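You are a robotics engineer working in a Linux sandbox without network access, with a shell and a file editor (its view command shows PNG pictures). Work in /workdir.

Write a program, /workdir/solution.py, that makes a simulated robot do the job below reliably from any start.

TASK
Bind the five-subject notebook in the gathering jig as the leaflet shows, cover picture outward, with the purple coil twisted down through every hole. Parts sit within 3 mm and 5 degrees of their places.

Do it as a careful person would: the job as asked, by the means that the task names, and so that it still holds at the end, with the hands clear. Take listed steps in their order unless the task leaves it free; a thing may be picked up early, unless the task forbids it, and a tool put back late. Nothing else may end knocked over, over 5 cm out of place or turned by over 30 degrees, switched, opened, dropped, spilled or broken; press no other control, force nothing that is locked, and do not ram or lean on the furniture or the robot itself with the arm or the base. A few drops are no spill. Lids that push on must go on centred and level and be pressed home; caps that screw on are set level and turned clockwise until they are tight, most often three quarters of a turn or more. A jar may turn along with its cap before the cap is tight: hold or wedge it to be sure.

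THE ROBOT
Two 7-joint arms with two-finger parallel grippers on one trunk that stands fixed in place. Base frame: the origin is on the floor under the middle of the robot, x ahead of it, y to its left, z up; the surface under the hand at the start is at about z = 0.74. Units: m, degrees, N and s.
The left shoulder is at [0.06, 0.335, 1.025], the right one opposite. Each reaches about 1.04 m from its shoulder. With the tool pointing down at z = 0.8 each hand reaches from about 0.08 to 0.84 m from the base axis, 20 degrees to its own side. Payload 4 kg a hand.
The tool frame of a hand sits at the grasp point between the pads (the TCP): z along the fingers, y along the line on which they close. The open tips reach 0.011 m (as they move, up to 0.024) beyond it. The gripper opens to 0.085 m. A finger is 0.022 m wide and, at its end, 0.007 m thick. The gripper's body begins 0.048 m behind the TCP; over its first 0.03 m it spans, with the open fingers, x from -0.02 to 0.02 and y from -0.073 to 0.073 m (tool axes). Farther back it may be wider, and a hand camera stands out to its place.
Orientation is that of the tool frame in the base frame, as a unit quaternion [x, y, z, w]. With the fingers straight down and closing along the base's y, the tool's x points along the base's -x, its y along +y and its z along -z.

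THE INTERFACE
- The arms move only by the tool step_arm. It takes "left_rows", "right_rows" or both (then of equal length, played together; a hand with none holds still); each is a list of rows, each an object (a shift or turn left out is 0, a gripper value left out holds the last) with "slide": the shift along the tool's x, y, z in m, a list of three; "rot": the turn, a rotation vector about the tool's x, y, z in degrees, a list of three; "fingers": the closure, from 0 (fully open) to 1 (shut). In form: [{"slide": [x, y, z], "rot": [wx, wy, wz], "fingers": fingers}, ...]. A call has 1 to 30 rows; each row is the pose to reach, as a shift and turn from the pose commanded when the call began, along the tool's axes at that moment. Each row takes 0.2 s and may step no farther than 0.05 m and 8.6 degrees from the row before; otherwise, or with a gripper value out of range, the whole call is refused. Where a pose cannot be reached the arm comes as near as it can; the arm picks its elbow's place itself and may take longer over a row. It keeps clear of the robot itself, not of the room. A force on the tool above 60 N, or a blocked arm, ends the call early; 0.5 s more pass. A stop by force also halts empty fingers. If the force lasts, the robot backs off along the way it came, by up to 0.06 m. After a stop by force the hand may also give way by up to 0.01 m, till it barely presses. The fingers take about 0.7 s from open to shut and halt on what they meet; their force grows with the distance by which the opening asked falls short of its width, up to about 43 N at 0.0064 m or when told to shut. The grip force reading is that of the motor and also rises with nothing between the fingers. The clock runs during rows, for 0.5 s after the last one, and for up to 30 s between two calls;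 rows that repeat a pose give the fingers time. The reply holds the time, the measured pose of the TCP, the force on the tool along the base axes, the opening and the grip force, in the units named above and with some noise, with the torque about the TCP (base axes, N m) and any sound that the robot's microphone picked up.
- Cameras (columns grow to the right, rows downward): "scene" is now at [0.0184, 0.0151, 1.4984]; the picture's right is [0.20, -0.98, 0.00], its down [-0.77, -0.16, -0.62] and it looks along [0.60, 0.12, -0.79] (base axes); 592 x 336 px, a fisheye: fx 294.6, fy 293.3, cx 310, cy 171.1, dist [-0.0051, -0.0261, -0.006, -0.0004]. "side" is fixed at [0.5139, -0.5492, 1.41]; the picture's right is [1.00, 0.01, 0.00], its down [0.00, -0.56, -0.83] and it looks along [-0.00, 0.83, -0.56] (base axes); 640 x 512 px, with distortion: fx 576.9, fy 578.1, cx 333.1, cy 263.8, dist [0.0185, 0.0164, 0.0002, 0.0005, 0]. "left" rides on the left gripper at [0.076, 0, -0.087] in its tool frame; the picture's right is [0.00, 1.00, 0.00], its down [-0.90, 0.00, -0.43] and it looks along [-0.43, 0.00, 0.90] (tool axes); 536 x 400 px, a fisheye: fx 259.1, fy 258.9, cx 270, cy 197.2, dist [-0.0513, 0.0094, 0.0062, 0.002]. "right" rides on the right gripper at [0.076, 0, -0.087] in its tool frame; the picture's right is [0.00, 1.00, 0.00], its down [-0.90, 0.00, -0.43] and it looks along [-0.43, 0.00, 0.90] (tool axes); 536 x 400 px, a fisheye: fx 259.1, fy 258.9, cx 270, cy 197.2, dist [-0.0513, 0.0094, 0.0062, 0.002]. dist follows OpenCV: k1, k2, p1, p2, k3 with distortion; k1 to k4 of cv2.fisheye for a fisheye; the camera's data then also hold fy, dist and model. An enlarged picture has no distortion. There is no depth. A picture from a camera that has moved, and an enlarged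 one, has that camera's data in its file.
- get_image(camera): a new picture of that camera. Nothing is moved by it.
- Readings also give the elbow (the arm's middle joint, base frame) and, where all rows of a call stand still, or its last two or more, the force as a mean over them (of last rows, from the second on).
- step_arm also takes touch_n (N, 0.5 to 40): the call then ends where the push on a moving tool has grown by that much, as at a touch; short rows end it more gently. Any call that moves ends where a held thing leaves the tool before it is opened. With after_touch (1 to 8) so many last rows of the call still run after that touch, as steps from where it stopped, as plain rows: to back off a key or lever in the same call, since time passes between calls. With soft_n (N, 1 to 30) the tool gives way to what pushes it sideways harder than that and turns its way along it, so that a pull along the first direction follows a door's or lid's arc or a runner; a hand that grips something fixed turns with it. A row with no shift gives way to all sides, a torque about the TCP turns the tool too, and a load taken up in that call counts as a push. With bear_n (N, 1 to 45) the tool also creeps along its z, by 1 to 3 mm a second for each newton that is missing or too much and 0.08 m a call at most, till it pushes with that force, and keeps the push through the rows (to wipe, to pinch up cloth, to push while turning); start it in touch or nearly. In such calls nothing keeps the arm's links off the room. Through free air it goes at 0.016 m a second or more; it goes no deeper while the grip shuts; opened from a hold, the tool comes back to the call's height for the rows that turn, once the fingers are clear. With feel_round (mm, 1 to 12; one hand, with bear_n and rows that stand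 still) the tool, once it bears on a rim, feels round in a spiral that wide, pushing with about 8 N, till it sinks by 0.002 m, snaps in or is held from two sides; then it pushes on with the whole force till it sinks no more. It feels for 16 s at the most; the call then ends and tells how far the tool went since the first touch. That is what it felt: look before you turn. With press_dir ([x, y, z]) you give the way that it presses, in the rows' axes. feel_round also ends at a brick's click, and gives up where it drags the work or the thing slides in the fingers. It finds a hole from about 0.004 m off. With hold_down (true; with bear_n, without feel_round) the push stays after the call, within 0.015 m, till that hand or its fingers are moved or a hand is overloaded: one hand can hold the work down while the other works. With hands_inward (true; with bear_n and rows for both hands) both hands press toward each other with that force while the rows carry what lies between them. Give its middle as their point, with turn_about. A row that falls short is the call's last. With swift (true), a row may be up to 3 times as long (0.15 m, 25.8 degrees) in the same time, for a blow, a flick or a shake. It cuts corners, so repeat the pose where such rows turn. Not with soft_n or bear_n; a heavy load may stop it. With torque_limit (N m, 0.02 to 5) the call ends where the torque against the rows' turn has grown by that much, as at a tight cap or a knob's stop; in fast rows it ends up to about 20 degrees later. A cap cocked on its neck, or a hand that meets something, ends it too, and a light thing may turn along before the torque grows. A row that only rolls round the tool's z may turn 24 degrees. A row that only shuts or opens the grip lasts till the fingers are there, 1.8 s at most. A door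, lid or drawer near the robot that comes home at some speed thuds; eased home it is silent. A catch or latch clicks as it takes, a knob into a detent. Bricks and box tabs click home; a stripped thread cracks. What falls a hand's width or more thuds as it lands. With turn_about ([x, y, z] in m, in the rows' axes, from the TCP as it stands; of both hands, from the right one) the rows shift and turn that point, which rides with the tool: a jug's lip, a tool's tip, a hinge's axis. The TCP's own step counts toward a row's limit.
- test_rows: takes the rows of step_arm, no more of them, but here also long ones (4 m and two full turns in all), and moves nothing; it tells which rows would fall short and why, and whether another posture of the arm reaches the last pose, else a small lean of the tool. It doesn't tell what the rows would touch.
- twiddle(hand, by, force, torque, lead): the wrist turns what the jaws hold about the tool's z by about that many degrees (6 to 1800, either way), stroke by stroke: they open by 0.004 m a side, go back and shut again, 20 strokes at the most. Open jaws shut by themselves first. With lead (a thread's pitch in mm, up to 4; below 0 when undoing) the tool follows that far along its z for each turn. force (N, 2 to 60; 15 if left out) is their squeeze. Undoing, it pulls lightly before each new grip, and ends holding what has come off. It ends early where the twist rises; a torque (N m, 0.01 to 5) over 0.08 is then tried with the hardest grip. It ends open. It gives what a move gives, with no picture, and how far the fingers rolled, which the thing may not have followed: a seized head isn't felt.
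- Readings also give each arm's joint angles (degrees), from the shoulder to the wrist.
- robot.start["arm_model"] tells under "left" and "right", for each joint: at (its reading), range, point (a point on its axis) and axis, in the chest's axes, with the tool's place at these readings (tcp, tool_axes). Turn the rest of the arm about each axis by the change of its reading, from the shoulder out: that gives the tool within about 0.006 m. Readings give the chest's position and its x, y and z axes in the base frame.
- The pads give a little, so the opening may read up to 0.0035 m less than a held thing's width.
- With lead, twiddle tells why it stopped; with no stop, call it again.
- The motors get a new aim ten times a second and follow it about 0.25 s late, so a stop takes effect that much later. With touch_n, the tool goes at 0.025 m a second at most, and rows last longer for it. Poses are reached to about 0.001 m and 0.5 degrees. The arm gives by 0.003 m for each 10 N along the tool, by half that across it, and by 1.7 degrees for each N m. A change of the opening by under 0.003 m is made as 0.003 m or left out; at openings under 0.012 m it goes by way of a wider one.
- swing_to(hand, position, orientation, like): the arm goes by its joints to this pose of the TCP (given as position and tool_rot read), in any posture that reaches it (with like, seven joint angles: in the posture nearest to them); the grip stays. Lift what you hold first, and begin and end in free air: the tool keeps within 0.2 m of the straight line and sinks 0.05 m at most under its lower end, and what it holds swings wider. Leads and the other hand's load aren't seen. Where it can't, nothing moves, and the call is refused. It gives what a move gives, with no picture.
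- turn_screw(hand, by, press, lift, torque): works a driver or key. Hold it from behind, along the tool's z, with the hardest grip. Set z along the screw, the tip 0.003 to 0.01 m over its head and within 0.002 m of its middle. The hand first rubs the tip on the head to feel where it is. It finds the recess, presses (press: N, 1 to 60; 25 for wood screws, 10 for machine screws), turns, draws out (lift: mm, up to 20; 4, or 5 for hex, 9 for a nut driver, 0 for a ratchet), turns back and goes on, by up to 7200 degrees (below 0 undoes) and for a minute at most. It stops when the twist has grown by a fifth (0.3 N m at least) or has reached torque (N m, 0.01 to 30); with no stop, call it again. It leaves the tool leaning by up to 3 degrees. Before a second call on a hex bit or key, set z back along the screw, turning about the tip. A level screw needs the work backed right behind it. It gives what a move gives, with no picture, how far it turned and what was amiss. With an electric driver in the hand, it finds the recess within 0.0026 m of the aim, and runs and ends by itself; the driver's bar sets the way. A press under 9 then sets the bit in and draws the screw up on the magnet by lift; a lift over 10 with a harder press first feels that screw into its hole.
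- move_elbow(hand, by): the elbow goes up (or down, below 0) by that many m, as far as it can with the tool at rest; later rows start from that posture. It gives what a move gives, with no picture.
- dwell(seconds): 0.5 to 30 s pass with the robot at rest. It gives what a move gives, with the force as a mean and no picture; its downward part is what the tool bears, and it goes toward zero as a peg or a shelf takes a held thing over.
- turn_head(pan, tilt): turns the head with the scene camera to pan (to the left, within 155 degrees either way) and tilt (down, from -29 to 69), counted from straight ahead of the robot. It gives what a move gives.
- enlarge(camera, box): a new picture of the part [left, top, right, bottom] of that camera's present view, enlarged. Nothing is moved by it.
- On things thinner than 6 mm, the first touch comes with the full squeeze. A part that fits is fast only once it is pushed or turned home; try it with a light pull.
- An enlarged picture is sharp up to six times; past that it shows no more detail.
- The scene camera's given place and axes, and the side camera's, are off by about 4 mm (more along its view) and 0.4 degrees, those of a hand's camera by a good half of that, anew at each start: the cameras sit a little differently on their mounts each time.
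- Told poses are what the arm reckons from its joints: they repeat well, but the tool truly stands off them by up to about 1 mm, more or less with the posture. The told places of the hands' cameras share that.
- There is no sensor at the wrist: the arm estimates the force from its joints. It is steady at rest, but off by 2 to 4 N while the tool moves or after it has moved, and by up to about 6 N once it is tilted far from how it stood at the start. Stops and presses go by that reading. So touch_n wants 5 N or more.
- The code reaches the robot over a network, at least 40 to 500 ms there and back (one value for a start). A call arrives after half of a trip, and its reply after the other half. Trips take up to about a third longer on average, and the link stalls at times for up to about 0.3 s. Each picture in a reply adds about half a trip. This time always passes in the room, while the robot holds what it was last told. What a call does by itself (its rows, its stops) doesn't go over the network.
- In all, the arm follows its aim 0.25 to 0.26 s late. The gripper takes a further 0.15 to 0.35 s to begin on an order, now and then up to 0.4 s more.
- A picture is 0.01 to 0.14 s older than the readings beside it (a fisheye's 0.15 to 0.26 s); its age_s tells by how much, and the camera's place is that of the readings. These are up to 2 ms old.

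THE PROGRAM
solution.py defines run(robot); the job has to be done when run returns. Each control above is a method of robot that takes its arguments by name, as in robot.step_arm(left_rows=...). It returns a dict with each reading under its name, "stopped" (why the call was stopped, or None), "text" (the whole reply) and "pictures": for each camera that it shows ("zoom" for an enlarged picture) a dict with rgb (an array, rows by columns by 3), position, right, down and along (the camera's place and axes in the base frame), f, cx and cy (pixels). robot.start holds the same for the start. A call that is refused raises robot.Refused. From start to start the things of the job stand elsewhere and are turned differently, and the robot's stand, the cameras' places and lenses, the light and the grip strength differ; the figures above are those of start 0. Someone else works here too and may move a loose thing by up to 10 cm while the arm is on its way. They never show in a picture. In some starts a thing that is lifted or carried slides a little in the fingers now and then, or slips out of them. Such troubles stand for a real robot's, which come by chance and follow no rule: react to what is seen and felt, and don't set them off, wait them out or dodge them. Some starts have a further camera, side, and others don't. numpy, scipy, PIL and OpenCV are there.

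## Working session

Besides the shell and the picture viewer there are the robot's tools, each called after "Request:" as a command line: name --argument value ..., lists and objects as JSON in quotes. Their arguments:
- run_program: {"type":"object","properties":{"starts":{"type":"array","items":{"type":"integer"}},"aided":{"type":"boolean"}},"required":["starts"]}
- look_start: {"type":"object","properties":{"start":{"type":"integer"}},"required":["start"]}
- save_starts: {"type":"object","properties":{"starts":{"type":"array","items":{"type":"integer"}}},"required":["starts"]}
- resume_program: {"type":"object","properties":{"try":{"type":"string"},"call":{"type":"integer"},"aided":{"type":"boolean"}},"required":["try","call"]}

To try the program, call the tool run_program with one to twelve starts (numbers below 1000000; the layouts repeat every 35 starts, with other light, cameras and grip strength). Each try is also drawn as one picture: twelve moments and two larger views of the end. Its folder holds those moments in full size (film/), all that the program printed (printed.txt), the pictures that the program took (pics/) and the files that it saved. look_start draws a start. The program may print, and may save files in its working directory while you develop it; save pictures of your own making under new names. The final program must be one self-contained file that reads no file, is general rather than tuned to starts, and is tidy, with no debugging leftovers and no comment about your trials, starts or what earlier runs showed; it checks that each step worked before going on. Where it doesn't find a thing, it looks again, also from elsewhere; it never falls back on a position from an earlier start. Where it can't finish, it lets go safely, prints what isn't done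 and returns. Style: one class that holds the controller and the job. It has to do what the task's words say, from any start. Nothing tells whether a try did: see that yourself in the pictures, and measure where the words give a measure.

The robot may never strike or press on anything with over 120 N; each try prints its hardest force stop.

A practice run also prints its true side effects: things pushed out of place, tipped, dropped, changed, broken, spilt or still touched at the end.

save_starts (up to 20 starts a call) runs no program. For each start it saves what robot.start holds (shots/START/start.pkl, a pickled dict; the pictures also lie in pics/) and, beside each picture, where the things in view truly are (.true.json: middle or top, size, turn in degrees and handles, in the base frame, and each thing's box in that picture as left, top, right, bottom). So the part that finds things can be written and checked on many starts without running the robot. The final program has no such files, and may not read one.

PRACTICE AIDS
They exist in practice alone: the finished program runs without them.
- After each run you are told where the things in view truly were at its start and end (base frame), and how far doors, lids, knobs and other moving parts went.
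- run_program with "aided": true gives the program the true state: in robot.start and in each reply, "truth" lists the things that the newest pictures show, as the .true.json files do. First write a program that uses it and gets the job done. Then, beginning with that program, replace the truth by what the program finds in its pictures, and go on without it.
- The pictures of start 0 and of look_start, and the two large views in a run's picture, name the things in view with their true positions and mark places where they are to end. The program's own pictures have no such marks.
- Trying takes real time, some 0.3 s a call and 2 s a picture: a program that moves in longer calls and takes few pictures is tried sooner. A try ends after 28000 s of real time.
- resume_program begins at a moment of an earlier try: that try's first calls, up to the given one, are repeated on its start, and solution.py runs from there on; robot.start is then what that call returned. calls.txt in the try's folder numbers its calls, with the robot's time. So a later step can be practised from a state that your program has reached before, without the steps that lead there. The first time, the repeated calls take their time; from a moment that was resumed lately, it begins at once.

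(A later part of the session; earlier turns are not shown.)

```bash
cd /workdir; cat src/30_robot.py src/40_survey.py
```

```text
# ---------------------------------------------------------------- the robot

OPENING, WRIST, ARM_REACH = 0.085, 0.3095, 0.735
HAND_CAMERA = frame((0.076, 0, -0.087), (0, 1, 0), (-0.431, 0, 0.902))
MOUNT_GIVE = np.r_[[0.003] * 3, np.radians([0.3] * 3)]
MEETING = np.array([0.5, 0, 1.1])  # where a sheet is passed from hand to hand
PARKED = np.radians([0, -22, 0, 129, 0, 73, -90])
SHOT_GIVE = np.r_[[0.0003] * 3, np.radians([0.06] * 3)]


def hand_balls(opening):
    """Centres (tool axes) and radii of balls that cover a hand; the first four are the pads'."""
    w = 1000 * opening
    pairs = [(0, w / 2 + 5, 12, 12), (0, w / 2 + 6, -6, 12), (0, w / 2 + 18, -24 - 0.1 * w, 19),
             (0, 46 + 0.22 * w, -48 - 0.12 * w, 13), (0, 52 + 0.12 * w, -64 - 0.25 * w, 14),
             (0, 18, -66, 24), (0, 20, -88, 25), (58, 22, -151, 29)]
    singles = [(-42, 0, -102, 27), (80, 0, -99, 21), (52, 0, -116, 14), (0, 0, -118, 43),
               (0, 0, -160, 44), (0, 0, -205, 45), (0, 0, -255, 46)]
    return np.array([(x, side * y, z, r) for x, y, z, r in pairs for side in (1, -1)] + singles) / 1000


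def sheet_balls(grasp):
    """The same for a sheet in that grasp."""
    centres = [(0, y * WIDTH / 4, z * HEIGHT / 6) for y in (-1, 1) for z in (1, 3, 5)]
    return np.c_[moved(inv(grasp), centres), [0.036] * 6]


def hand_screen(pose, opening):
    """The fingers and the palm, as a body that hides things from the hand's own camera."""
    half = opening / 2
    parts = [box(-0.037, 0.037, -0.04, 0.04, -0.1, -0.052)]
    for side in (1, -1):
        parts += [box(-0.012, 0.012, side * half, side * (half + 0.008), -0.014, TIP),
                  box(-0.014, 0.014, side * half, side * (half + 0.019), -0.02, 0.008),
                  box(-0.02, 0.02, side * half * 0.6, side * (half + 0.04), -0.07, -0.014)]
    return {"pose": pose, "solids": [planes_of(part) for part in parts]}


def block(place, x0, x1, y0, y1, z0, z1):
    """A box to keep clear of: the way into its axes, and its half sizes."""
    low, high = np.array([x0, y0, z0]), np.array([x1, y1, z1])
    return inv(place @ shift(*(low + high) / 2)), (high - low) / 2


def room_left(balls, blocks, others=()):
    """The least distance of some balls from blocks and from other balls."""
    least = np.inf
    if len(blocks):
        into, half = map(np.array, zip(*blocks))
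        local = np.einsum("bij,nj->nbi", into[:, :3, :3], balls[:, :3]) + into[:, :3, 3]
        outside = np.linalg.norm((np.abs(local) - half).clip(0), axis=2)
        least = (outside - balls[:, 3:]).min()
    if len(others):
        spans = np.linalg.norm(balls[:, None, :3] - others[:, :3], axis=2)
        least = min(least, (spans - balls[:, 3:] - others[:, 3]).min())
    return least


def coil_grasp(height, azimuth, tilt, camera_side=1):
    """The tool pose with the middle of the pads on an upright axis at that height, the hand
    standing off toward that azimuth and tilted that far; the camera is above or below it."""
    return (shift(z=height) @ turn(z=azimuth) @ turn(y=180 + tilt) @ turn(z=90 - 90 * camera_side)
            @ shift(z=-0.005))


class Setback(Exception):
    """A step that did not work."""


class Binder:
    """The controller of the two arms and their cameras, and the job that it does with them."""

    def __init__(self, robot):
        self.robot = robot
        self.reading = robot.start
        self.arms = {hand: self.arm_model(hand) for hand in HANDS}
        self.aim = {hand: self.tool(hand) for hand in HANDS}
        self.lens = dict(robot.start["pictures"])
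        self.mount = {camera: np.eye(4) for camera in HANDS + ("scene",)}
        self.jig = None            # as the arm that is named sees it
        self.jigs = {}
        self.racks = {}
        self.waiting = {}          # the rack and the slot of each sheet that is still to take
        self.colours = {}
        self.drawn = dict.fromkeys(HANDS, 0)
        self.gathered = []
        self.fallen = None         # the pose of a sheet that has dropped
        self.loads = {}            # balls that cover what a hand swings along, in its tool axes
        self.coil = None           # its pose while it stands on the peg
        self.stood = None          # the same, once it has been taken
        self.spine = None          # the bound coil's axis for the left arm
        self.seen = None           # the same for the right arm and its camera
        self.phase = 0             # how far the coil's tip has gone round
        self.lean = np.eye(4)      # how the coil stands off its track
        self.azimuth = 0           # the side from which the left hand holds it
        self.stroke = (0, 0)       # the azimuths between which that hand may turn it
        self.drifts = {}           # how far each part of a stroke is wont to pull the coil off
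        self.steadying = False     # whether the right hand holds it while the left one goes back

    # ------------------------------------------------------------ kinematics

    def arm_model(self, hand):
        model = self.reading["arm_model"][hand]
        chest = shift(*self.reading["chest position"])
        axes = np.array(model["axis"])
        return {"zero": np.radians(model["at"]), "range": np.radians(model["range"]),
                "points": moved(chest, model["point"]),
                "axes": axes / np.linalg.norm(axes, axis=1, keepdims=True),
                "tool": chest @ frame(model["tcp"], model["tool_axes"][0], model["tool_axes"][2])}

    def tool(self, hand):
        pose = shift(*self.reading[hand + "_position"])
        pose[:3, :3] = Rotation.from_quat(self.reading[hand + "_tool_rot"]).as_matrix()
        return pose

    def joints(self, hand):
        return np.radians(self.reading[hand + "_joint angles"])

    def opening(self, hand):
        return self.reading[hand + "_gripper_width"]

    def chain(self, hand, joints):
        """The tool's pose and the joints' points and axes in a posture."""
        arm = self.arms[hand]
        spin, offset, points, axes = np.eye(3), np.zeros(3), [], []
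        for point, axis, angle in zip(arm["points"], arm["axes"], joints - arm["zero"]):
            points.append(spin @ point + offset)
            axes.append(spin @ axis)
            spin = spin @ cv2.Rodrigues(axis * angle)[0]
            offset = points[-1] - spin @ point
        pose = shift(*offset)
        pose[:3, :3] = spin
        return pose @ arm["tool"], np.array(points), np.array(axes)

    def solve(self, hand, joints, goal, rounds=2):
        """The posture in which the arm gets to a near pose: it moves its joints the least."""
        for _ in range(rounds):
            pose, points, axes = self.chain(hand, joints)
            error = np.r_[goal[:3, 3] - pose[:3, 3], untwist(goal @ inv(pose))[3:]]
            rates = np.c_[np.cross(axes, pose[:3, 3] - points), axes]
            joints = joints + rates @ np.linalg.solve(rates.T @ rates + 1e-4 * np.eye(6), error)
        return joints

    def postures(self, hand, goal):
        """Postures with the elbow up that reach a pose, the elbow swung in or out."""
        arm = self.arms[hand]
        wrist = moved(goal, (0, 0, -WRIST)) - arm["points"][1]
        heading = np.arctan2(wrist[1], wrist[0]) * np.sign(arm["axes"][0, 2])
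        found = []
        for swivel in (0, 25, -25, 50, -50):
            joints = np.radians([0, 35, swivel, 65, 0, 70, 0]) + heading * np.eye(7)[0]
            across = (inv(self.chain(hand, joints)[0]) @ goal)[:3, 0]
            joints[6] = np.arctan2(across[1], across[0]) * (arm["axes"][6] @ arm["tool"][:3, 2])
            for pose in between(self.chain(hand, joints)[0], [goal], 0.06, 15):
                joints = self.solve(hand, joints, pose)
            joints = (self.solve(hand, joints, goal, 4) + np.pi) % (2 * np.pi) - np.pi
            if apart(self.chain(hand, joints)[0], goal)[0] < 0.001:
                found.append(joints)
        return found

    def balls(self, hand, joints, opening):
        """Balls that cover an arm in a posture: those of its hand, then wrist, elbow and links."""
        pose, points, _ = self.chain(hand, joints)
        balls = np.r_[hand_balls(opening), self.loads.get(hand, np.zeros((0, 4)))]
        balls[:, :3] = moved(pose, balls[:, :3])
        return np.r_[balls, np.c_[np.linspace(points[5], points[3], 6), [0.055] + [0.05] * 4 + [0.062]],
                     np.c_[np.linspace(points[3], points[1], 7)[1:5], [0.055] * 4]]

    def play(self, hand, joints, goals):
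        """The postures through which rows would take an arm, as far as it can follow them."""
        low, high = self.arms[hand]["range"].T
        postures = []
        for pose in between(self.chain(hand, joints)[0], goals, 0.03, 10):
            joints = self.solve(hand, joints, pose)
            if (joints < low + 0.04).any() or (joints > high - 0.04).any() or joints[3] < 0.25:
                return None
            postures.append(joints)
        return postures

    # ------------------------------------------------------------ keeping clear

    def obstacles(self):
        jig, pocket = self.jig, self.jig @ POCKET
        found = {"table": [block(np.eye(4), -1, 2, -2, 2, 0, TABLE)],
                 "trunk": [block(np.eye(4), -0.2, 0.14, -0.16, 0.16, 0, 1.6)],
                 "wall": [block(jig, -2, 2, 0.345, 1, -1, 2)],
                 "leaflet": [block(jig @ shift(0.18) @ turn(y=22), 0, 0.3, -0.45, 0.35, 0, 0.3)],
                 "other work": [block(jig, -0.16, 0.3, -1, -0.33, 0, 0.025),
                                block(jig, -0.2, 0.3, -1, -0.58, 0, 0.08)],
                 "jig": [block(jig, -0.055, 0.055, -0.087, 0.087, 0, 0.025),
                         block(pocket, -0.024, 0, -0.057, 0.031, 0, FRONT_WALL),
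                         block(pocket, 0, 0.006, -0.057, 0.031, 0, 0.104)],
                 "stack": [block(pocket, -STACK, 0, -WIDTH / 2, WIDTH / 2, 0, HEIGHT)],
                 "racks": [block(rack, -0.125, 0.125, -0.06, 0.06, 0, 0.012)
                           for rack in self.racks.values()]}
        for side, rack in self.racks.items():
            found["racks"] += [block(rack @ place, *bounds) for place, bounds in walls(side)]
        if self.fallen is not None:
            found["fallen"] = [block(self.fallen, -0.003, 0, -WIDTH / 2, WIDTH / 2, 0, HEIGHT)]
        for name, (side, slot) in self.waiting.items():
            found[name] = [block(self.racks[side] @ slot_place(slot),
                                 -0.003, 0, -WIDTH / 2, WIDTH / 2, 0, HEIGHT)]
        if self.coil is not None:
            found["coil"] = [block(self.coil, -0.016, 0.016, -0.016, 0.016, 0, COIL_LENGTH + 0.002)]
        return found

    def room(self, hand, postures, opening, skip=(), alone=False):
        """How near an arm comes in these postures to things and to the other arm, which counts as
        parked if it is to work alone. Things named in skip are what the fingers work on; only the
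        rest of the arm must keep off them."""
        other = HANDS[hand == "left"]
        others = self.balls(other, PARKED if alone else self.joints(other), self.opening(other))
        far, near = [], []
        for name, blocks in self.obstacles().items():
            (near if name in skip else far).extend(blocks)
        least = np.inf
        for joints in postures:
            balls = self.balls(hand, joints, opening)
            least = min(least, room_left(balls, far, others), room_left(balls[6:], near))
        return least

    def plan(self, hand, goals, opening, skip=(), margin=0.005, reach=ARM_REACH - 0.006):
        """A posture from which an arm can go through these poses with room to spare, or None."""
        wrists = [moved(goal, (0, 0, -WRIST)) - self.arms[hand]["points"][1] for goal in goals]
        if np.linalg.norm(wrists, axis=1).max() > reach:
            return None
        for joints in self.postures(hand, goals[0]):
            postures = abs(joints[4]) < 1.4 and self.play(hand, joints, goals)
            if postures and self.room(hand, postures, opening, skip, alone=True) > margin:
                return joints
        return None

    # ------------------------------------------------------------ moving

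    def follow(self, hand, poses, opening=None, **options):
        """Plays poses as rows and tells whether they all ran."""
        while poses:
            start, rows = self.aim[hand], []
            for pose in poses[:30]:
                gap = untwist(inv(start) @ pose)
                if rows and np.linalg.norm(gap[3:]) > 2.9:
                    break
                rows.append({"slide": gap[:3].tolist(), "rot": np.degrees(gap[3:]).tolist()})
                if opening is not None:
                    rows[-1]["fingers"] = float(np.clip(1 - opening / OPENING, 0, 1))
            self.reading = self.robot.step_arm(**{hand + "_rows": rows}, **options)
            self.aim[hand], poses = poses[len(rows) - 1], poses[len(rows):]
            distance, angle = apart(self.aim[hand], self.tool(hand))
            if self.reading["stopped"] or distance > 0.008 or angle > 4:
                self.aim[hand] = self.tool(hand)
                return False
        return True

    def move(self, hand, *goals, step=0.03, opening=None, **options):
        """Goes straight from goal to goal and comes to rest."""
        poses = between(self.aim[hand], goals, step, min(7, 250 * step))
        return self.follow(hand, poses + poses[-1:], opening, **options)

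    def grip(self, hand, opening):
        self.follow(hand, [self.aim[hand]], opening)

    def swing(self, hand, joints, splits=2):
        """Goes to a posture by the joints, in parts if need be, and tells whether it got there."""
        goal = self.chain(hand, joints)[0]
        try:
            self.reading = self.robot.swing_to(
                hand=hand, position=goal[:3, 3].tolist(), like=np.degrees(joints).tolist(),
                orientation=Rotation.from_matrix(goal[:3, :3]).as_quat().tolist())
        except self.robot.Refused:
            print('REFUSED swing',hand,np.degrees(self.joints(hand)).round(),np.degrees(joints).round()) #dev
            return splits > 0 and all(self.swing(hand, stop, splits - 1)
                                      for stop in ((self.joints(hand) + joints) / 2, joints))
        self.aim[hand] = self.tool(hand) if self.reading["stopped"] else goal
        return not self.reading["stopped"]

    def travel(self, hand, joints):
        """Swings an arm to a posture, by a detour where things stand between."""
        start, opening = self.joints(hand), self.opening(hand)
        up, aside = np.radians(-15) * np.eye(7)[1], np.radians(20) * np.eye(7)[0]
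        middle = (start + joints) / 2
        folded = np.r_[PARKED[:6], middle[6]]
        routes = [[], [middle + up], [start + up, joints + up], [middle + up + aside],
                  [middle + up - aside], [folded], [start + up, folded, joints + up]]
        ends = self.room(hand, [start, joints], opening)
        most = min(0.7 * ends, ends - 0.003)
        for wanted, route in itertools.product((0.025, 0.01), routes):
            stops = [start] + route + [joints]
            way = np.concatenate([np.linspace(a, b, 20) for a, b in zip(stops, stops[1:])])
            if self.room(hand, way, opening) >= min(wanted, most):
                if not all(self.swing(hand, stop) for stop in stops[1:]):
                    raise Setback("the %s arm was stopped on its way" % hand)
                return
        raise Setback("the %s arm has no free way" % hand)

    def park(self, hand):
        if np.abs(self.joints(hand) - PARKED).max() > 0.2:
            self.travel(hand, PARKED)

    # ------------------------------------------------------------ looking

    def shot(self, camera, picture):
        eye = frame(picture["position"], picture["right"], picture["along"]) @ self.mount[camera]
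        arms = [self.balls(hand, self.joints(hand), self.opening(hand))
                for hand in HANDS if hand != camera]
        screens = [hand_screen(self.tool(hand), self.opening(hand))
                   for hand in HANDS if hand == camera]
        return dict(picture, camera=camera, eye=eye, tones=tones(picture["rgb"]), give=SHOT_GIVE,
                    arms=np.concatenate(arms), screens=screens)

    def look(self, camera):
        self.lens[camera] = self.robot.get_image(camera=camera)["pictures"][camera]
        return self.shot(camera, self.lens[camera])

    def zoom(self, camera, points):
        """An enlarged picture that just holds these points."""
        lens = self.lens[camera]
        if camera in HANDS:
            eye = self.tool(camera) @ HAND_CAMERA
        else:
            eye = frame(lens["position"], lens["right"], lens["along"])
        where = pixels(lens, moved(inv(eye @ self.mount[camera]), points))
        size = np.array(lens["rgb"].shape[1::-1])
        half = np.clip(np.ptp(where, axis=0).max() / 2 + 5, size[0] / 13, size[1] / 2)
        middle = np.clip((where.min(0) + where.max(0)) / 2, half, size - half)
        reply = self.robot.enlarge(camera=camera,
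                                   box=[int(v) for v in np.r_[middle - half, middle + half]])
        return self.shot(camera, reply["pictures"]["zoom"])

    def look_from(self, hand, views, margin=0.02):
        """Takes an open hand to the first of these poses that it can reach, and gives its number."""
        for number, view in enumerate(views):
            joints = self.plan(hand, [view], OPENING, margin=margin)
            if joints is not None:
                self.travel(hand, joints)
                self.grip(hand, OPENING)
                return number
        raise Setback("the %s camera has no place to look from" % hand)

    @staticmethod
    def viewpoint(target, distance, heading, dip, roll=0):
        """The tool pose whose camera looks at target from that far, toward that heading and that
        many degrees off straight down; with no roll the fingers lie beyond the target."""
        eye = shift(*target) @ turn(z=heading) @ turn(y=180 - dip) @ turn(z=90 + roll)
        return eye @ shift(z=-distance) @ inv(HAND_CAMERA)

    # ------------------------------------------------------------ finding things

    def survey(self):
        """Finds the jig, the racks and the sheets, and tunes the cameras on the jig."""
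        for hand in HANDS:
            upright = (self.joints(hand) + PARKED) / 2
            upright[1] = np.radians(-5)                  # keeps the elbow in, off the wall
            if not (self.swing(hand, upright) and self.swing(hand, PARKED)):
                raise Setback("the %s arm was stopped on its way" % hand)
        for pan, tilt in ((17, 50), (5, 45), (30, 55)):
            self.reading = self.robot.turn_head(pan=pan, tilt=tilt)
            self.look("scene")
            shot = self.zoom("scene", box(0.4, 0.8, -0.15, 0.52, TABLE, 0.9))
            score, pose = search(shot, JIG, (0.6, 0.19), 0.18, (-4, 0, 4))
            if score > 0.45:
                break
        else:
            raise Setback("the jig was not found")
        jig = body(JIG, pose, (6, 6, 0, 0, 0, 2))
        fit([shot], [jig], (5, 3, 2, 1.2))
        self.jig = jig["pose"]
        for side, y in zip(HANDS, (0.2, -0.21)):
            self.search_rack(side, SLOTS[side], moved(self.jig, (0, y, 0)))
        self.name_sheets()
        for hand in HANDS:
            self.tune(hand)
        self.jig = self.jigs["left"]
        shot = dict(self.zoom("scene", moved(self.jig, JIG["points"])), give=SHOT_GIVE / 10)
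        rough = body(JIG, jig["pose"], (4, 4, 0, 0, 0, 1))
        fit([shot], [rough], (3, 2, 1.2))
        told = shot["eye"]
        shot.update(eye=shift(*(self.jig - rough["pose"])[:3, 3]) @ told, give=np.full(6, 0.004))
        fit([shot], [body(JIG, self.jig)], (2, 1.2, 0.8, 0.6))
        self.mount["scene"] = inv(told) @ shot["eye"]
        print('scene',mm(self.mount['scene'])) #dev

    def look_round(self, hand, middle, points):
        """Pictures of these points from four sides round their middle, by a hand's camera."""
        views = [self.viewpoint(middle, 0.33, heading, 30, roll)
                 for heading in (0, 45, -45, 90, -90) for roll in (0, 60, -60, 120, -120, 180)]
        used, shots = [], []
        for _ in range(4):
            views.sort(key=lambda view: sum(1 / (1 + apart(view, old)[1])
                                            + 1 / (1 + 400 * apart(view, old)[0]) for old in used))
            number = self.look_from(hand, views, 0.035)
            used.append(views[number])
            del views[:number + 1]
            shots.append(self.zoom(hand, points))
        self.park(hand)
        return shots

    def tune(self, hand):
        """Learns from all sides where the jig is for a hand and how its camera sits."""
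        shots = self.look_round(hand, moved(self.jig, (0, 0, 0.06)), moved(self.jig, JIG["points"]))
        jig, mount = self.fit_mount(hand, shots)
        print('tune',hand,len(shots),mm(jig['pose']),mm(mount),round(jig['support'],2)); self.log.append(dict(tune=shots,jig=jig['pose'])) #dev
        if jig["support"] < 0.35:
            raise Setback("the %s camera did not see the jig well" % hand)
        self.mount[hand], self.jigs[hand] = mount, jig["pose"]

    def fit_mount(self, hand, shots):
        """The jig and the camera's error that suit these pictures best. The fit starts from where
        each of them shows the jig, and from the mean of those places."""
        offsets, found = lattice(0.001, 0.03, 0.03, 0), []
        screens = [self.rack_body(side) for side in HANDS]
        starts = [offsets[agreement(shot, body(JIG, self.jig), offsets).argmax()] for shot in shots]
        for start in starts + [np.mean(starts, 0)]:
            jig = body(JIG, shift(*start) @ self.jig, (4, 4, 1, 0.1, 0.1, 1))
            mounts = fit([dict(shot) for shot in shots], [jig], (6, 4, 3, 2, 2, 1.2, 1.2, 0.8, 0.6),
                         screens, {hand: MOUNT_GIVE})
            found.append((jig, mounts[hand]))
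        self.sup=[round(j['support'],2) for j,_ in found] #dev
        return max(found, key=lambda pair: pair[0]["support"])

    def rack_body(self, side, give=(0, 0, 0, 0, 0, 0), without=None):
        slots = [slot for name, (rack, slot) in self.waiting.items()
                 if rack == side and name != without]
        return body(rack_shape(slots), self.racks[side], give)

    def place_rack(self, side, pose):
        """Notes where a rack stands; the coil goes with the left one."""
        if side == "left" and self.coil is not None:
            self.coil = pose @ inv(self.racks[side]) @ self.coil
        self.racks[side] = pose

    def search_rack(self, side, slots, middle):
        """Looks for a rack with sheets in these slots all round a place."""
        form = rack_shape(slots)
        for span in (0.13, 0.2):
            shot = self.zoom("scene", middle + box(-0.25, 0.25, -0.25, 0.25, 0, 0.1))
            score, pose = search(shot, form, middle, span, range(-54, 55, 3), self.jig[:3, 3])
            print('search',side,round(score,2),mm(pose)) #dev
            if score > 0.45:
                rack = body(form, pose, (6, 6, 0, 0, 0, 3))
                fit([shot], [rack], (5, 3, 2, 1.2), [body(JIG, self.jig)])
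                return self.place_rack(side, rack["pose"])
            for hand in HANDS:
                self.park(hand)
        raise Setback("the %s rack was not found" % side)

    def name_sheets(self):
        """Tells the sheets apart by their colours."""
        shot = self.zoom("scene", np.concatenate([moved(rack, box(-0.1, 0.1, -0.05, 0.05, 0, 0.17))
                                                  for rack in self.racks.values()]))
        places = [(side, slot) for side in HANDS for slot in SLOTS[side]]
        colours = [colour_of(shot, self.racks[side] @ slot_place(slot)) for side, slot in places]
        if any(colour is None for colour in colours):
            raise Setback("an arm hides a sheet")
        gaps = np.array([COLOURS[name] for name in ORDER])[:, None] - (colours - np.mean(colours, 0))
        for row, column in zip(*linear_sum_assignment(np.linalg.norm(gaps, axis=2))):
            if np.linalg.norm(gaps[row, column]) > 0.35:
                raise Setback("the %s sheet was not found" % ORDER[row])
            self.waiting[ORDER[row]], self.colours[ORDER[row]] = places[column], colours[column]
        self.coil = self.racks["left"] @ PEG

    def looks_like(self, name, shot, pose, rivals):
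        """Whether the scene camera sees that sheet's colour there rather than a rival's, as far
        as it can tell."""
        colour = colour_of(shot, pose)
        if colour is None:
            return True
        gaps = {other: np.linalg.norm((colour - self.colours[other]) * (0.3, 1, 1)) for other in rivals}
        return gaps[name] < min(0.7, min(gaps.values()) + 0.1)

    def views(self, points, hand):
        """The scene camera's view of some points and, if a hand is named, that of its camera,
        which then has the say on where things are."""
        shot = self.zoom("scene", points)
        if hand is None:
            return [shot]
        return [dict(shot, give=SHOT_GIVE * (10, 10, 10, 2, 2, 2)), self.look(hand)]

    def find_sheet(self, name, hand=None):
        """The pose of a sheet in its rack, from the scene camera and that of a hand near it."""
        side, slot = self.waiting[name]
        for _ in range(3):
            shots = self.views(moved(self.racks[side], box(-0.13, 0.13, -0.07, 0.07, 0, 0.17)), hand)
            known = self.rack_body(side, (6, 6, 0, 0, 0, 3))
            guesses = [dict(known, pose=known["pose"] @ shift(x / 1000, y / 1000))
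                       for x, y in ((0, 0), (6, 0), (-6, 0), (0, 6), (0, -6))]
            rack = best_fit(shots, guesses, [body(JIG, self.jig)])[0]
            fit(shots, [rack], (4, 3, 2, 1.2), [body(JIG, self.jig)])
            sheet = body(SHEETS[name], rack["pose"] @ slot_place(slot), (0.5, 3, 0.3, 0.2, 1, 1))
            rest = dict(self.rack_body(side, without=name), pose=rack["pose"])
            rest["solids"].append(lip(slot))
            fit(shots, [sheet], (3, 2, 1.2, 0.8), [rest, body(JIG, self.jig)])
            print(' find',name,hand,'rack',mm(inv(self.racks[side])@rack['pose'])[[0,1,5]],'%.2f'%rack['support'],'sheet',mm(inv(rack["pose"] @ slot_place(slot))@sheet['pose']),'%.2f'%sheet['support'],self.looks_like(name, shots[0], sheet["pose"], self.waiting)); self.note(shots,[rest,sheet]) #dev
            if (sheet["support"] > max(0.35, 0.8 - rack["support"])
                    and self.looks_like(name, shots[0], sheet["pose"], self.waiting)):
                self.place_rack(side, rack["pose"])
                return sheet["pose"]
            slots = [other for rack, other in self.waiting.values() if rack == side]
            self.search_rack(side, slots, self.racks[side][:3, 3])
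        raise Setback("the %s sheet is not in its rack" % name)
```

```bash
cd /workdir; cat src/50_gather.py src/52_recover.py
```

```text
    # ------------------------------------------------------------ gathering the sheets

    @staticmethod
    def way_out(place, tilt):
        """The poses that a sheet would have in the hand: twice above the rack, then where it is
        gripped, and on its way up. Tilting it forward spares the arm some reach."""
        gripped = place @ turn(y=-min(tilt / 5, 6))
        above = [gripped @ shift(x, 0, HEIGHT + z) @ turn(y=-tilt * share) @ shift(z=-HEIGHT)
                 for x, z, share in ((-0.02, 0.09, 0.5), (0, 0.03, 0.25))]
        return above + [gripped, gripped @ shift(z=0.018) @ turn(y=-tilt / 8),
                        gripped @ shift(0.001, 0, 0.06) @ turn(y=-tilt / 4),
                        place @ shift(-0.02, 0, 0.185) @ turn(y=-tilt)]

    def way_in(self, name, hand, tilt, lean):
        """The poses of a sheet from high above the pocket down the face of the stack, then those of
        the hand's retreat. While the pocket has play, it is set down with its top held forward,
        which leaves room for the rear finger; the last ones are let go with it above the stack."""
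        face = -sum(THICKNESS[other] for other in self.gathered) - 0.0007
        play = POCKET_DEPTH + face - THICKNESS[name]
        most = max((tilt - 10) / 4, 6.5 * (play > 0.007))
        low = BITE + (-0.0105 if play > 0.007 else 0.003 + 0.011 * abs(np.sin(np.radians(lean))))

        def tilt_at(z):
            return min(most, 0.75 * np.degrees(np.arctan2(play, FRONT_WALL - 0.008 - z)))

        last = min(6.5, tilt_at(low))
        return [self.jigs[hand] @ POCKET @ shift(x, 0.002, z) @ turn(y=-angle) for x, z, angle in (
            (-0.04, 0.175, tilt), (face - 0.003, 0.085, most + 3), (face, 0.066, most),
            (face, 0.04, tilt_at(0.04)), (face, low, last),
            (face - 0.025 * np.radians(last), low + 0.025, last), (-0.01, 0.13, tilt))]

    def plan_sheet(self, name, place):
        """Chooses the hand, its posture, its grasp and the tilt with which a sheet is carried, and
        the lean of that grasp in the sheet's plane; None where it is out of reach."""
        leans = (0, 5, 10, 15, 22, 30, 45, 60, -15, -30, -45, -60)
        options = sorted(itertools.product(HANDS, leans, (1, -1), (15, 30, 45)),
                         key=lambda option: abs(option[1]) + option[3])
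        limits = ((0.012, 0.715), (0.005, 0.729))
        for limit, (hand, lean, camera_side, tilt) in itertools.product(limits, options):
            grasp = edge_grasp(name, lean, camera_side)
            if lean * camera_side < 20:
                poses = self.way_out(place, tilt) + self.way_in(name, hand, tilt, lean)
                joints = self.plan(hand, [pose @ grasp for pose in poses], 0.042, (name, "stack"),
                                   *limit)
                if joints is not None:
                    print('plan',name,hand,lean,camera_side,tilt,np.degrees(joints).round()) #dev
                    return hand, joints, grasp, tilt, lean
        return None

    def holds_sheet(self, hand):
        return 0.001 < self.opening(hand) < 0.004

    def grip_sheet(self, name, place, hand, joints, grasp, tilt):
        """Grips a sheet by its top edge, looking at it twice on the way down. Returns where it
        stood, or None where it has to be tried anew."""
        self.park(HANDS[hand == "left"])
        self.travel(hand, joints)
        self.grip(hand, 0.042)
        above = self.aim[hand]
        for step, options in ((1, {}), (2, {"step": 0.005, "touch_n": 8})):
            earlier, place = place, self.find_sheet(name, hand)
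            distance, angle = apart(earlier, place)
            if distance > 0.008 or angle > 5 or not self.move(
                    hand, self.way_out(place, tilt)[step] @ grasp, **options):
                break
        else:
            self.grip(hand, 0)
            show(self,hand,'shut') #dev
            if self.holds_sheet(hand):
                return place
            self.grip(hand, 0.042)
        print("MISSED",name); show(self,hand,"missed") #dev
        self.move(hand, above)
        return None

    def draw_rack(self, side):
        """Draws a rack a little nearer by the foremost of its sheets."""
        name = min((name for name in self.waiting if self.waiting[name][0] == side),
                   key=self.waiting.get)
        place = self.find_sheet(name)
        plan = self.plan_sheet(name, place)
        length = min(0.025, 0.047 - self.drawn[side])
        if plan is None or length < 0.012:
            raise Setback("the %s rack is out of reach" % side)
        hand, joints, grasp, tilt, _ = plan
        place = self.grip_sheet(name, place, hand, joints, grasp, tilt)
        if place is not None:
            earlier = self.racks[side]
            pull = shift(*(-length * earlier[:3, 0]))
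            tipped = place @ turn(y=-6) @ grasp
            self.move(hand, tipped, pull @ tipped, step=0.003, touch_n=12)
            show(self,hand,'pulled') #dev
            pull = shift(*(self.aim[hand] - tipped)[:3, 3] + 0.006 * earlier[:3, 0])
            self.place_rack(side, pull @ earlier)
            self.move(hand, pull @ place @ turn(y=-3) @ grasp, step=0.005)
            self.grip(hand, 0.042)
            self.move(hand, *[pull @ pose @ grasp for pose in self.way_out(place, tilt)[1::-1]])
            self.park(hand)
            self.find_sheet(name)
            self.drawn[side] += apart(earlier, self.racks[side])[0]
            print('DRAWN',round(self.drawn[side],4)) #dev

    def take_sheet(self, name):
        """Lifts a sheet out of its rack and carries it over the jig. Returns the hand, the grasp,
        the tilt and the lean, or None where it has to be tried anew."""
        place = self.find_sheet(name)
        plan = self.plan_sheet(name, place)
        if plan is None:
            return self.draw_rack(self.waiting[name][0])
        hand, joints, grasp, tilt, lean = plan
        place = self.grip_sheet(name, place, hand, joints, grasp, tilt)
        if place is None:
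            return None
        poses = [pose @ grasp for pose in
                 self.way_out(place, tilt)[2:] + self.way_in(name, hand, tilt, lean)[:2]]
        rows = (between(poses[0], poses[1:2], 0.006, 7) + between(poses[1], poses[2:3], 0.015, 7)
                + between(poses[2], poses[3:], 0.03, 7) + poses[-1:])
        if self.follow(hand, rows) and self.holds_sheet(hand):
            return hand, grasp, tilt, lean
        print("LOST",name); show(self,hand,"lost"); print(self.reading['text'][:300]); self.truth(); self.note([self.zoom('scene',box(.4,.8,-.15,.52,.74,.9)),self.look(hand)],[]) #dev
        self.grip(hand, 0.042)
        self.move(hand, shift(z=max(0, 1.0 - self.aim[hand][2, 3])) @ self.aim[hand])
        return None

    def see_held(self, name, hand, grasp):
        """Measures how a sheet hangs in the fingers, and gives the tool's pose in its axes."""
        form = joined((SHEETS[name], inv(grasp)))
        shot = self.zoom("scene", moved(self.tool(hand), form["points"]))
        guesses = [body(form, self.tool(hand) @ shift(z=z) @ turn(y=swung), (3, 0.3, 3, 1, 4, 1))
                   for z in (0, 0.005, 0.01, 0.015) for swung in (0, -4, 4)]
        sheet = best_fit([shot], guesses, [body(JIG, self.jig)], (8, 5, 3, 2, 1.2, 0.8))[0]
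        print(' held',mm(inv(self.tool(hand))@sheet['pose']),'%.2f'%sheet['support']); self.note([shot],[sheet]) #dev
        if sheet["support"] < 0.35:
            return grasp
        return grasp @ inv(sheet["pose"]) @ self.tool(hand)

    def put_sheet(self, name, hand, grasp, tilt, lean):
        """Lets a sheet down into the pocket, in front of the others."""
        above, over, mouth, inside, down, off, away = self.way_in(name, hand, tilt, lean)
        for again in range(3):
            if again:
                self.move(hand, self.aim[hand] @ inv(grasp) @ shift(z=0.02) @ grasp, over @ grasp,
                          step=0.01)
            grasp = self.see_held(name, hand, grasp)
            self.move(hand, over @ grasp, step=0.01)
            self.move(hand, mouth @ grasp, inside @ grasp, down @ grasp, step=0.005, touch_n=8)
            show(self,hand,'in %.1f'%(1000*apart(self.aim[hand], down @ grasp)[0])) #dev
            if apart(self.aim[hand], down @ grasp)[0] < 0.004:
                break
        self.grip(hand, 0.013)
        self.move(hand, self.aim[hand] @ inv(down @ grasp) @ off @ grasp, step=0.01)
        self.move(hand, away @ grasp)
        self.waiting.pop(name, None)
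        self.gathered.append(name)
        for _ in range(3):
            if self.see_stack()[4] > -np.radians(5):
                return
            before, near = [shift(x) @ down @ shift(z=-0.012) @ grasp for x in (-0.055, -0.002)]
            self.move(hand, shift(z=0.07) @ before, before, opening=0)
            self.move(hand, near, step=0.005, touch_n=8)
            self.move(hand, before, shift(z=0.07) @ before, away @ grasp)
        raise Setback("the %s sheet does not lie against the others" % name)

    def see_stack(self):
        """How far the front sheet is off its place in the pocket, as the scene camera sees it."""
        name = self.gathered[-1]
        place = self.jig @ POCKET @ shift(-sum(THICKNESS[other] for other in self.gathered[:-1]))
        for hand in HANDS + (None,):
            shot = self.zoom("scene", moved(place, box(-0.04, 0, -0.06, 0.08, 0, 0.17)))
            guesses = [body(SHEETS[name], place @ shift(y=y) @ turn(y=-tilt), (1, 5, 1, 1, 3, 1))
                       for y in (0.002, 0.008, 0.014, 0.02) for tilt in (-3, 2, 8, 14)]
            sheet = next((sheet for sheet in best_fit([shot], guesses, [body(JIG, self.jig)])
                          if self.looks_like(name, shot, sheet["pose"], self.gathered)), None)
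            if sheet: print(' stack',mm(inv(place)@sheet['pose']),'%.2f'%sheet['support'],(colour_of(shot,sheet['pose'])-self.colours[name]).round(2)) #dev
            self.note([shot],[sheet] if sheet else []); self.truth() #dev
            if sheet and sheet["support"] > 0.5:
                return untwist(inv(place) @ sheet["pose"])
            if hand:
                self.park(hand)
        raise Setback("the %s sheet is not seen in the pocket" % name)

    def gather(self):
        for name in ORDER:
            for _ in range(8):
                plan = self.take_sheet(name)
                if plan:
                    break
            else:
                raise Setback("the %s sheet could not be taken" % name)
            self.put_sheet(name, *plan)

    def plan_tamp(self):
        """A posture above the stack's left edge, and the tool's pose with the shut fingertips on
        that edge, in the axes of the pocket."""
        for lean, camera_side in itertools.product((25, 35, 18), (1, -1)):
            tool = (shift(-STACK / 2, WIDTH / 2, 0.05) @ turn(x=-lean)
                    @ frame((0, 0.011, TIP), (0, camera_side, 0), (0, 0, -1)))
            poses = [self.jig @ POCKET @ shift(*offset) @ tool for offset in (
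                (0, 0.04, 0.11), (0, 0.028, 0), (0.005, 0, 0), (-0.005, 0, 0))]
            joints = self.plan("left", poses, 0, ("stack", "jig"), 0.002)
            if joints is not None:
                print('tamp',lean,camera_side) #dev
                return joints, tool
        raise Setback("there is no room to square the stack")

    def square_stack(self):
        """Pushes the sheets over to the fence with the fingertips, which lines up the holes. The
        first push feels for the fence; the others stop just short, as squeezed sheets spring out."""
        self.park("right")
        joints, tool = self.plan_tamp()
        pocket = self.jig @ POCKET
        for _ in range(5):
            self.travel("left", joints)
            self.grip("left", 0)
            above, home = self.aim["left"], None
            for x in (0, 0.005, -0.005):
                beside = pocket @ shift(x, 0.028) @ tool
                self.move("left", beside, step=0.02, touch_n=8)
                self.move("left", pocket @ shift(x, 0.003) @ tool, step=0.004, touch_n=8)
                if home is None:
                    self.move("left", pocket @ shift(x, -0.002) @ tool, step=0.0005, touch_n=5)
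                    home = (inv(pocket) @ self.tool("left") - tool)[1, 3] + 0.0007
                    self.move("left", pocket @ shift(x, 0.003) @ tool, step=0.0005)
                else:
                    self.move("left", pocket @ shift(x, home) @ tool, step=0.0005, touch_n=5)
                    print('tamp at',round(1000*home,2),round(1000*(inv(pocket) @ self.tool("left") - tool)[1, 3],2)) #dev
                self.move("left", beside, step=0.01)
                self.truth() #dev
            self.move("left", above, step=0.02)
            if self.see_edge() < 0.0013:
                return
            print('AGAIN tamp') #dev
        raise Setback("the stack could not be squared")

    def see_edge(self):
        """How far the sheet that is most out of line stands off the fence."""
        edge = self.jig @ POCKET @ shift(-STACK / 2, WIDTH / 2)
        self.look_from("left", [self.viewpoint(moved(edge, (0, 0, 0.1)), 0.25, 0, dip, roll)
                                for dip in (30, 40) for roll in (0, 60, -60, 180)])
        shot = self.zoom("left", moved(edge, box(0, 0, -0.11, 0.04, -0.03, HEIGHT)))
        jig = body(JIG, self.jig, (2, 2, 2, 0.3, 0.3, 0.3))
        fit([shot], [jig], (4, 3, 2, 1.2, 0.8, 0.6), [body(sheet_shape(STACK), self.jig @ POCKET)])
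        edge = jig["pose"] @ inv(self.jig) @ edge
        print('edgejig',mm(inv(self.jig)@jig['pose']),round(jig['support'],2)) #dev
        offsets = np.arange(-0.003, 0.027, 0.0002)
        grid = np.array([[(0, y, z) for y in offsets] for z in np.linspace(0.065, 0.135, 30)])
        tone = sampled(shot["tones"], pixels(shot, moved(inv(shot["eye"]) @ edge, grid)))
        change = np.median(np.linalg.norm(tone[:, 2:] - tone[:, :-2], axis=2), axis=0)
        peaks = (change[1:-1] > 0.07) & (change[1:-1] >= np.maximum(change[:-2], change[2:]))
        print('edge',(1000*offsets[2:-2][peaks]).round(1),change[1:-1][peaks].round(2),round(np.median(change),3)); self.note([shot],[jig]) #dev
        return offsets[2:-2][peaks].max() if peaks.any() else np.inf

    # ------------------------------------------------------------ picking up a fallen sheet

    def place_fallen(self, name, shots, middle):
        """The pose of a fallen sheet near middle in these pictures, or None."""
        others = [self.racks[side] @ slot_place(slot) for side, slot in self.waiting.values()]
        others = [moved(pose, (0, 0, HEIGHT / 2)) for pose in others + [self.jig @ POCKET @ shift(0.01)]]
        sheet = body(shape([box(-THICKNESS[name], 0, -WIDTH / 2, WIDTH / 2, 0, HEIGHT)]),
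                     hunt(shots, [name] + ["white"] * (name == "cover"), middle, others), (6, 6, 6, 5, 5, 5))
        screens = [self.rack_body(side) for side in HANDS]
        for side, rack in zip(HANDS, screens):
            rack["solids"] += [planes_of(box(*bounds, place)) for place, bounds in walls(side)]
        fit(shots, [sheet], (8, 6, 4, 3, 2, 1.2, 0.8), screens + [body(JIG, self.jig)])
        pose, centre = sheet["pose"], shift(-THICKNESS[name] / 2, 0, HEIGHT / 2)
        for mark, flip in enumerate((turn(x=180), turn(y=180))):
            self.mk=[round(float(sum(marks(shot, name, way)[mark] for shot in shots)),3) for way in (pose, pose @ centre @ flip @ inv(centre))]; print(' marks',self.mk) #dev
            pose = max((pose, pose @ centre @ flip @ inv(centre)),
                       key=lambda way: sum(marks(shot, name, way)[mark] for shot in shots))
        self.sup=sheet['support']; print(' fallen',moved(pose,(0,0,HEIGHT/2)).round(3),round(np.degrees(np.arccos(-pose[2,0]))),round(sheet['support'],2)) #dev
        return pose if sheet["support"] > 0.55 else None

    def plan_handover(self, name, giver, pinch):
        """How a sheet that one hand holds by that pinch gets to the other: the postures of both where
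        they meet, then the taker's posture above the jig, its grasp, the tilt and the lean."""
        taker = HANDS[giver == "left"]
        spins = Rotation.random(4000, 0).as_matrix()
        for lean, tilt, camera_side in itertools.product((0, -30, 30, -45, 45, -60), (15, 30), (1, -1)):
            grasp = edge_grasp(name, lean, camera_side)
            hands = [np.c_[moved(pose, balls[:, :3]), balls[:, 3]]
                     for pose, balls in ((pinch, hand_balls(0.02)), (grasp, hand_balls(0.03)))]
            if lean * camera_side >= 20 or room_left(hands[0], (), hands[1]) < 0.005:
                continue
            way = [pose @ grasp for pose in self.way_in(name, taker, tilt, lean)]
            above = self.plan(taker, way, 0.042, ("stack", "fallen"))
            if above is None:
                continue
            strain = sum(np.linalg.norm(MEETING + spins @ moved(pose, (0, 0, -WRIST))
                                        - self.arms[hand]["points"][1] - (0.3, 0, 0.2), axis=1) ** 2
                         for hand, pose in ((giver, pinch), (taker, grasp)))
            for spin in spins[np.argsort(strain)[:12]]:
                place = frame(MEETING, spin[:, 0], spin[:, 2])
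                met = [self.plan(hand, [place @ pose @ shift(z=z) for z in depths], 0.03, margin=0.04)
                       for hand, pose, depths in ((giver, pinch, (0, -0.06)), (taker, grasp, (-0.06, 0)))]
                if not any(joints is None for joints in met):
                    print(' handover',taker,lean,tilt,camera_side,np.degrees(met).round()) #dev
                    return met, above, grasp, tilt, lean
        return None

    def plan_pinch(self, name):
        """Chooses a hand and a free edge of the fallen sheet. Returns the hand, its posture, its poses
        down to the edge and up again, its grasp, and the plan of the handover."""
        blocks = [part for kind, parts in self.obstacles().items() for part in parts if kind != "fallen"]
        balls, options = hand_balls(0.025), []
        for edge, share, lean, camera_side, pitch in itertools.product(
                (0, 90, 180, 270), np.linspace(-1, 1, 7), range(-60, 61, 20), (1, -1), range(-30, 31, 10)):
            along = share * ((HEIGHT if edge % 180 else WIDTH) / 2 - BITE)
            tool = self.fallen @ edge_grasp(name, lean, camera_side, edge, along, pitch)
            room = room_left(np.c_[moved(tool, balls[:, :3]), balls[:, 3]], blocks)
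            if room > 0.002:
                options.append((abs(pitch) + abs(lean) / 5 - 1500 * min(room, 0.012), tool,
                                edge_grasp(name, lean, camera_side, edge, along)))
        print(' options',len(options)) #dev
        for (_, tool, pinch), hand in itertools.product(sorted(options, key=lambda o: o[0]), HANDS):
            before = tool @ shift(z=-0.045)
            way = [shift(z=0.14) @ before, before, tool, shift(z=0.17) @ tool]
            joints = self.plan(hand, way, 0.025, ("fallen",), 0.002)
            handover = joints is not None and self.plan_handover(name, hand, pinch)
            if handover:
                print(' pinch',hand,round(_,1),mm(inv(tool)@self.fallen@pinch)[3:],moved(pinch,(0,0,TIP)).round(3),tool[:3,2].round(2),np.degrees(joints).round()) #dev
                return hand, joints, way, pinch, handover
        raise Setback("the fallen %s sheet has no free edge within reach" % name)

    def find_fallen(self, name, hand, dropped):
        """Looks for a sheet below where it was dropped, and then farther about."""
        for aside in ((0, 0), (0.08, 0), (-0.08, 0)):
            middle = np.r_[dropped[:2] + aside, TABLE + 0.05]
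            around = middle + box(-0.15, 0.15, -0.12, 0.12, -0.03, 0.06)
            shots = self.look_round(hand, middle, around) + [self.zoom("scene", around)]
            self.fallen = self.place_fallen(name, shots, middle)
            self.log.append(dict(fallen=shots,pose=self.fallen)); self.note(shots,[body(SHEETS[name],self.fallen)] if self.fallen is not None else []); self.truth() #dev
            if self.fallen is not None:
                return
        raise Setback("the %s sheet has fallen and was not found" % name)

    def carry(self, hand, grasp, joints):
        """Swings an arm with a sheet to a posture, and tells whether it still holds it."""
        self.loads = {hand: sheet_balls(grasp)}
        try:
            self.travel(hand, joints)
        except Setback:
            if self.holds_sheet(hand):
                raise
        finally:
            self.loads = {}
        return self.holds_sheet(hand)

    def hand_over(self, name, giver, pinch, meeting, grasp):
        """Lets the other hand grip the top edge of the sheet, and tells whether it has it."""
        taker = HANDS[giver == "left"]
        goal = self.tool(giver) @ inv(self.see_held(name, giver, pinch)) @ grasp
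        self.grip(taker, 0.03)
        self.travel(taker, meeting)
        self.move(taker, goal @ shift(z=-0.04))
        if self.move(taker, goal, step=0.005, touch_n=8):
            self.grip(taker, 0)
        show(self,taker,'taken'); show(self,giver,'giver'); self.note([self.zoom('scene',moved(goal,box(-.1,.1,-.1,.1,-.05,.17)))],[]) #dev
        if not self.holds_sheet(taker):
            raise Setback("the %s sheet could not be passed to the other hand" % name)
        self.grip(giver, 0.02)
        self.move(giver, self.aim[giver] @ shift(z=-0.06), step=0.015)
        self.loads = {taker: sheet_balls(grasp)}
        self.park(giver)

    def pick_up(self, name, hand, dropped):
        """Pinches a fallen sheet by a free edge and passes it to the other hand, which carries it
        over the jig. Returns what take_sheet does."""
        self.waiting.pop(name, None)
        self.find_fallen(name, hand, dropped)
        giver, joints, way, pinch, (met, above, grasp, tilt, lean) = self.plan_pinch(name)
        taker = HANDS[giver == "left"]
        self.grip(giver, 0.025)
        self.travel(giver, joints)
        self.move(giver, way[1], step=0.02, touch_n=10)
        self.move(giver, way[2], step=0.004, touch_n=8)
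        show(self,giver,'at %.1f'%(1000*apart(self.aim[giver],way[2])[0])); self.note([self.zoom('scene',moved(way[2],box(-.12,.12,-.12,.12,-.1,.12))),self.look(giver)],[]) #dev
        self.grip(giver, 0)
        show(self,giver,'pinched') #dev
        self.move(giver, shift(z=0.04) @ way[2], step=0.005)
        self.move(giver, way[3], step=0.015)
        show(self,giver,'lifted'); self.truth() #dev
        self.fallen = None
        if not self.carry(giver, pinch, met[0]):
            return None
        self.hand_over(name, giver, pinch, met[1], grasp)
        if not self.carry(taker, grasp, above):
            return None
        self.move(taker, self.way_in(name, taker, tilt, lean)[1] @ grasp)
        return taker, grasp, tilt, lean
```

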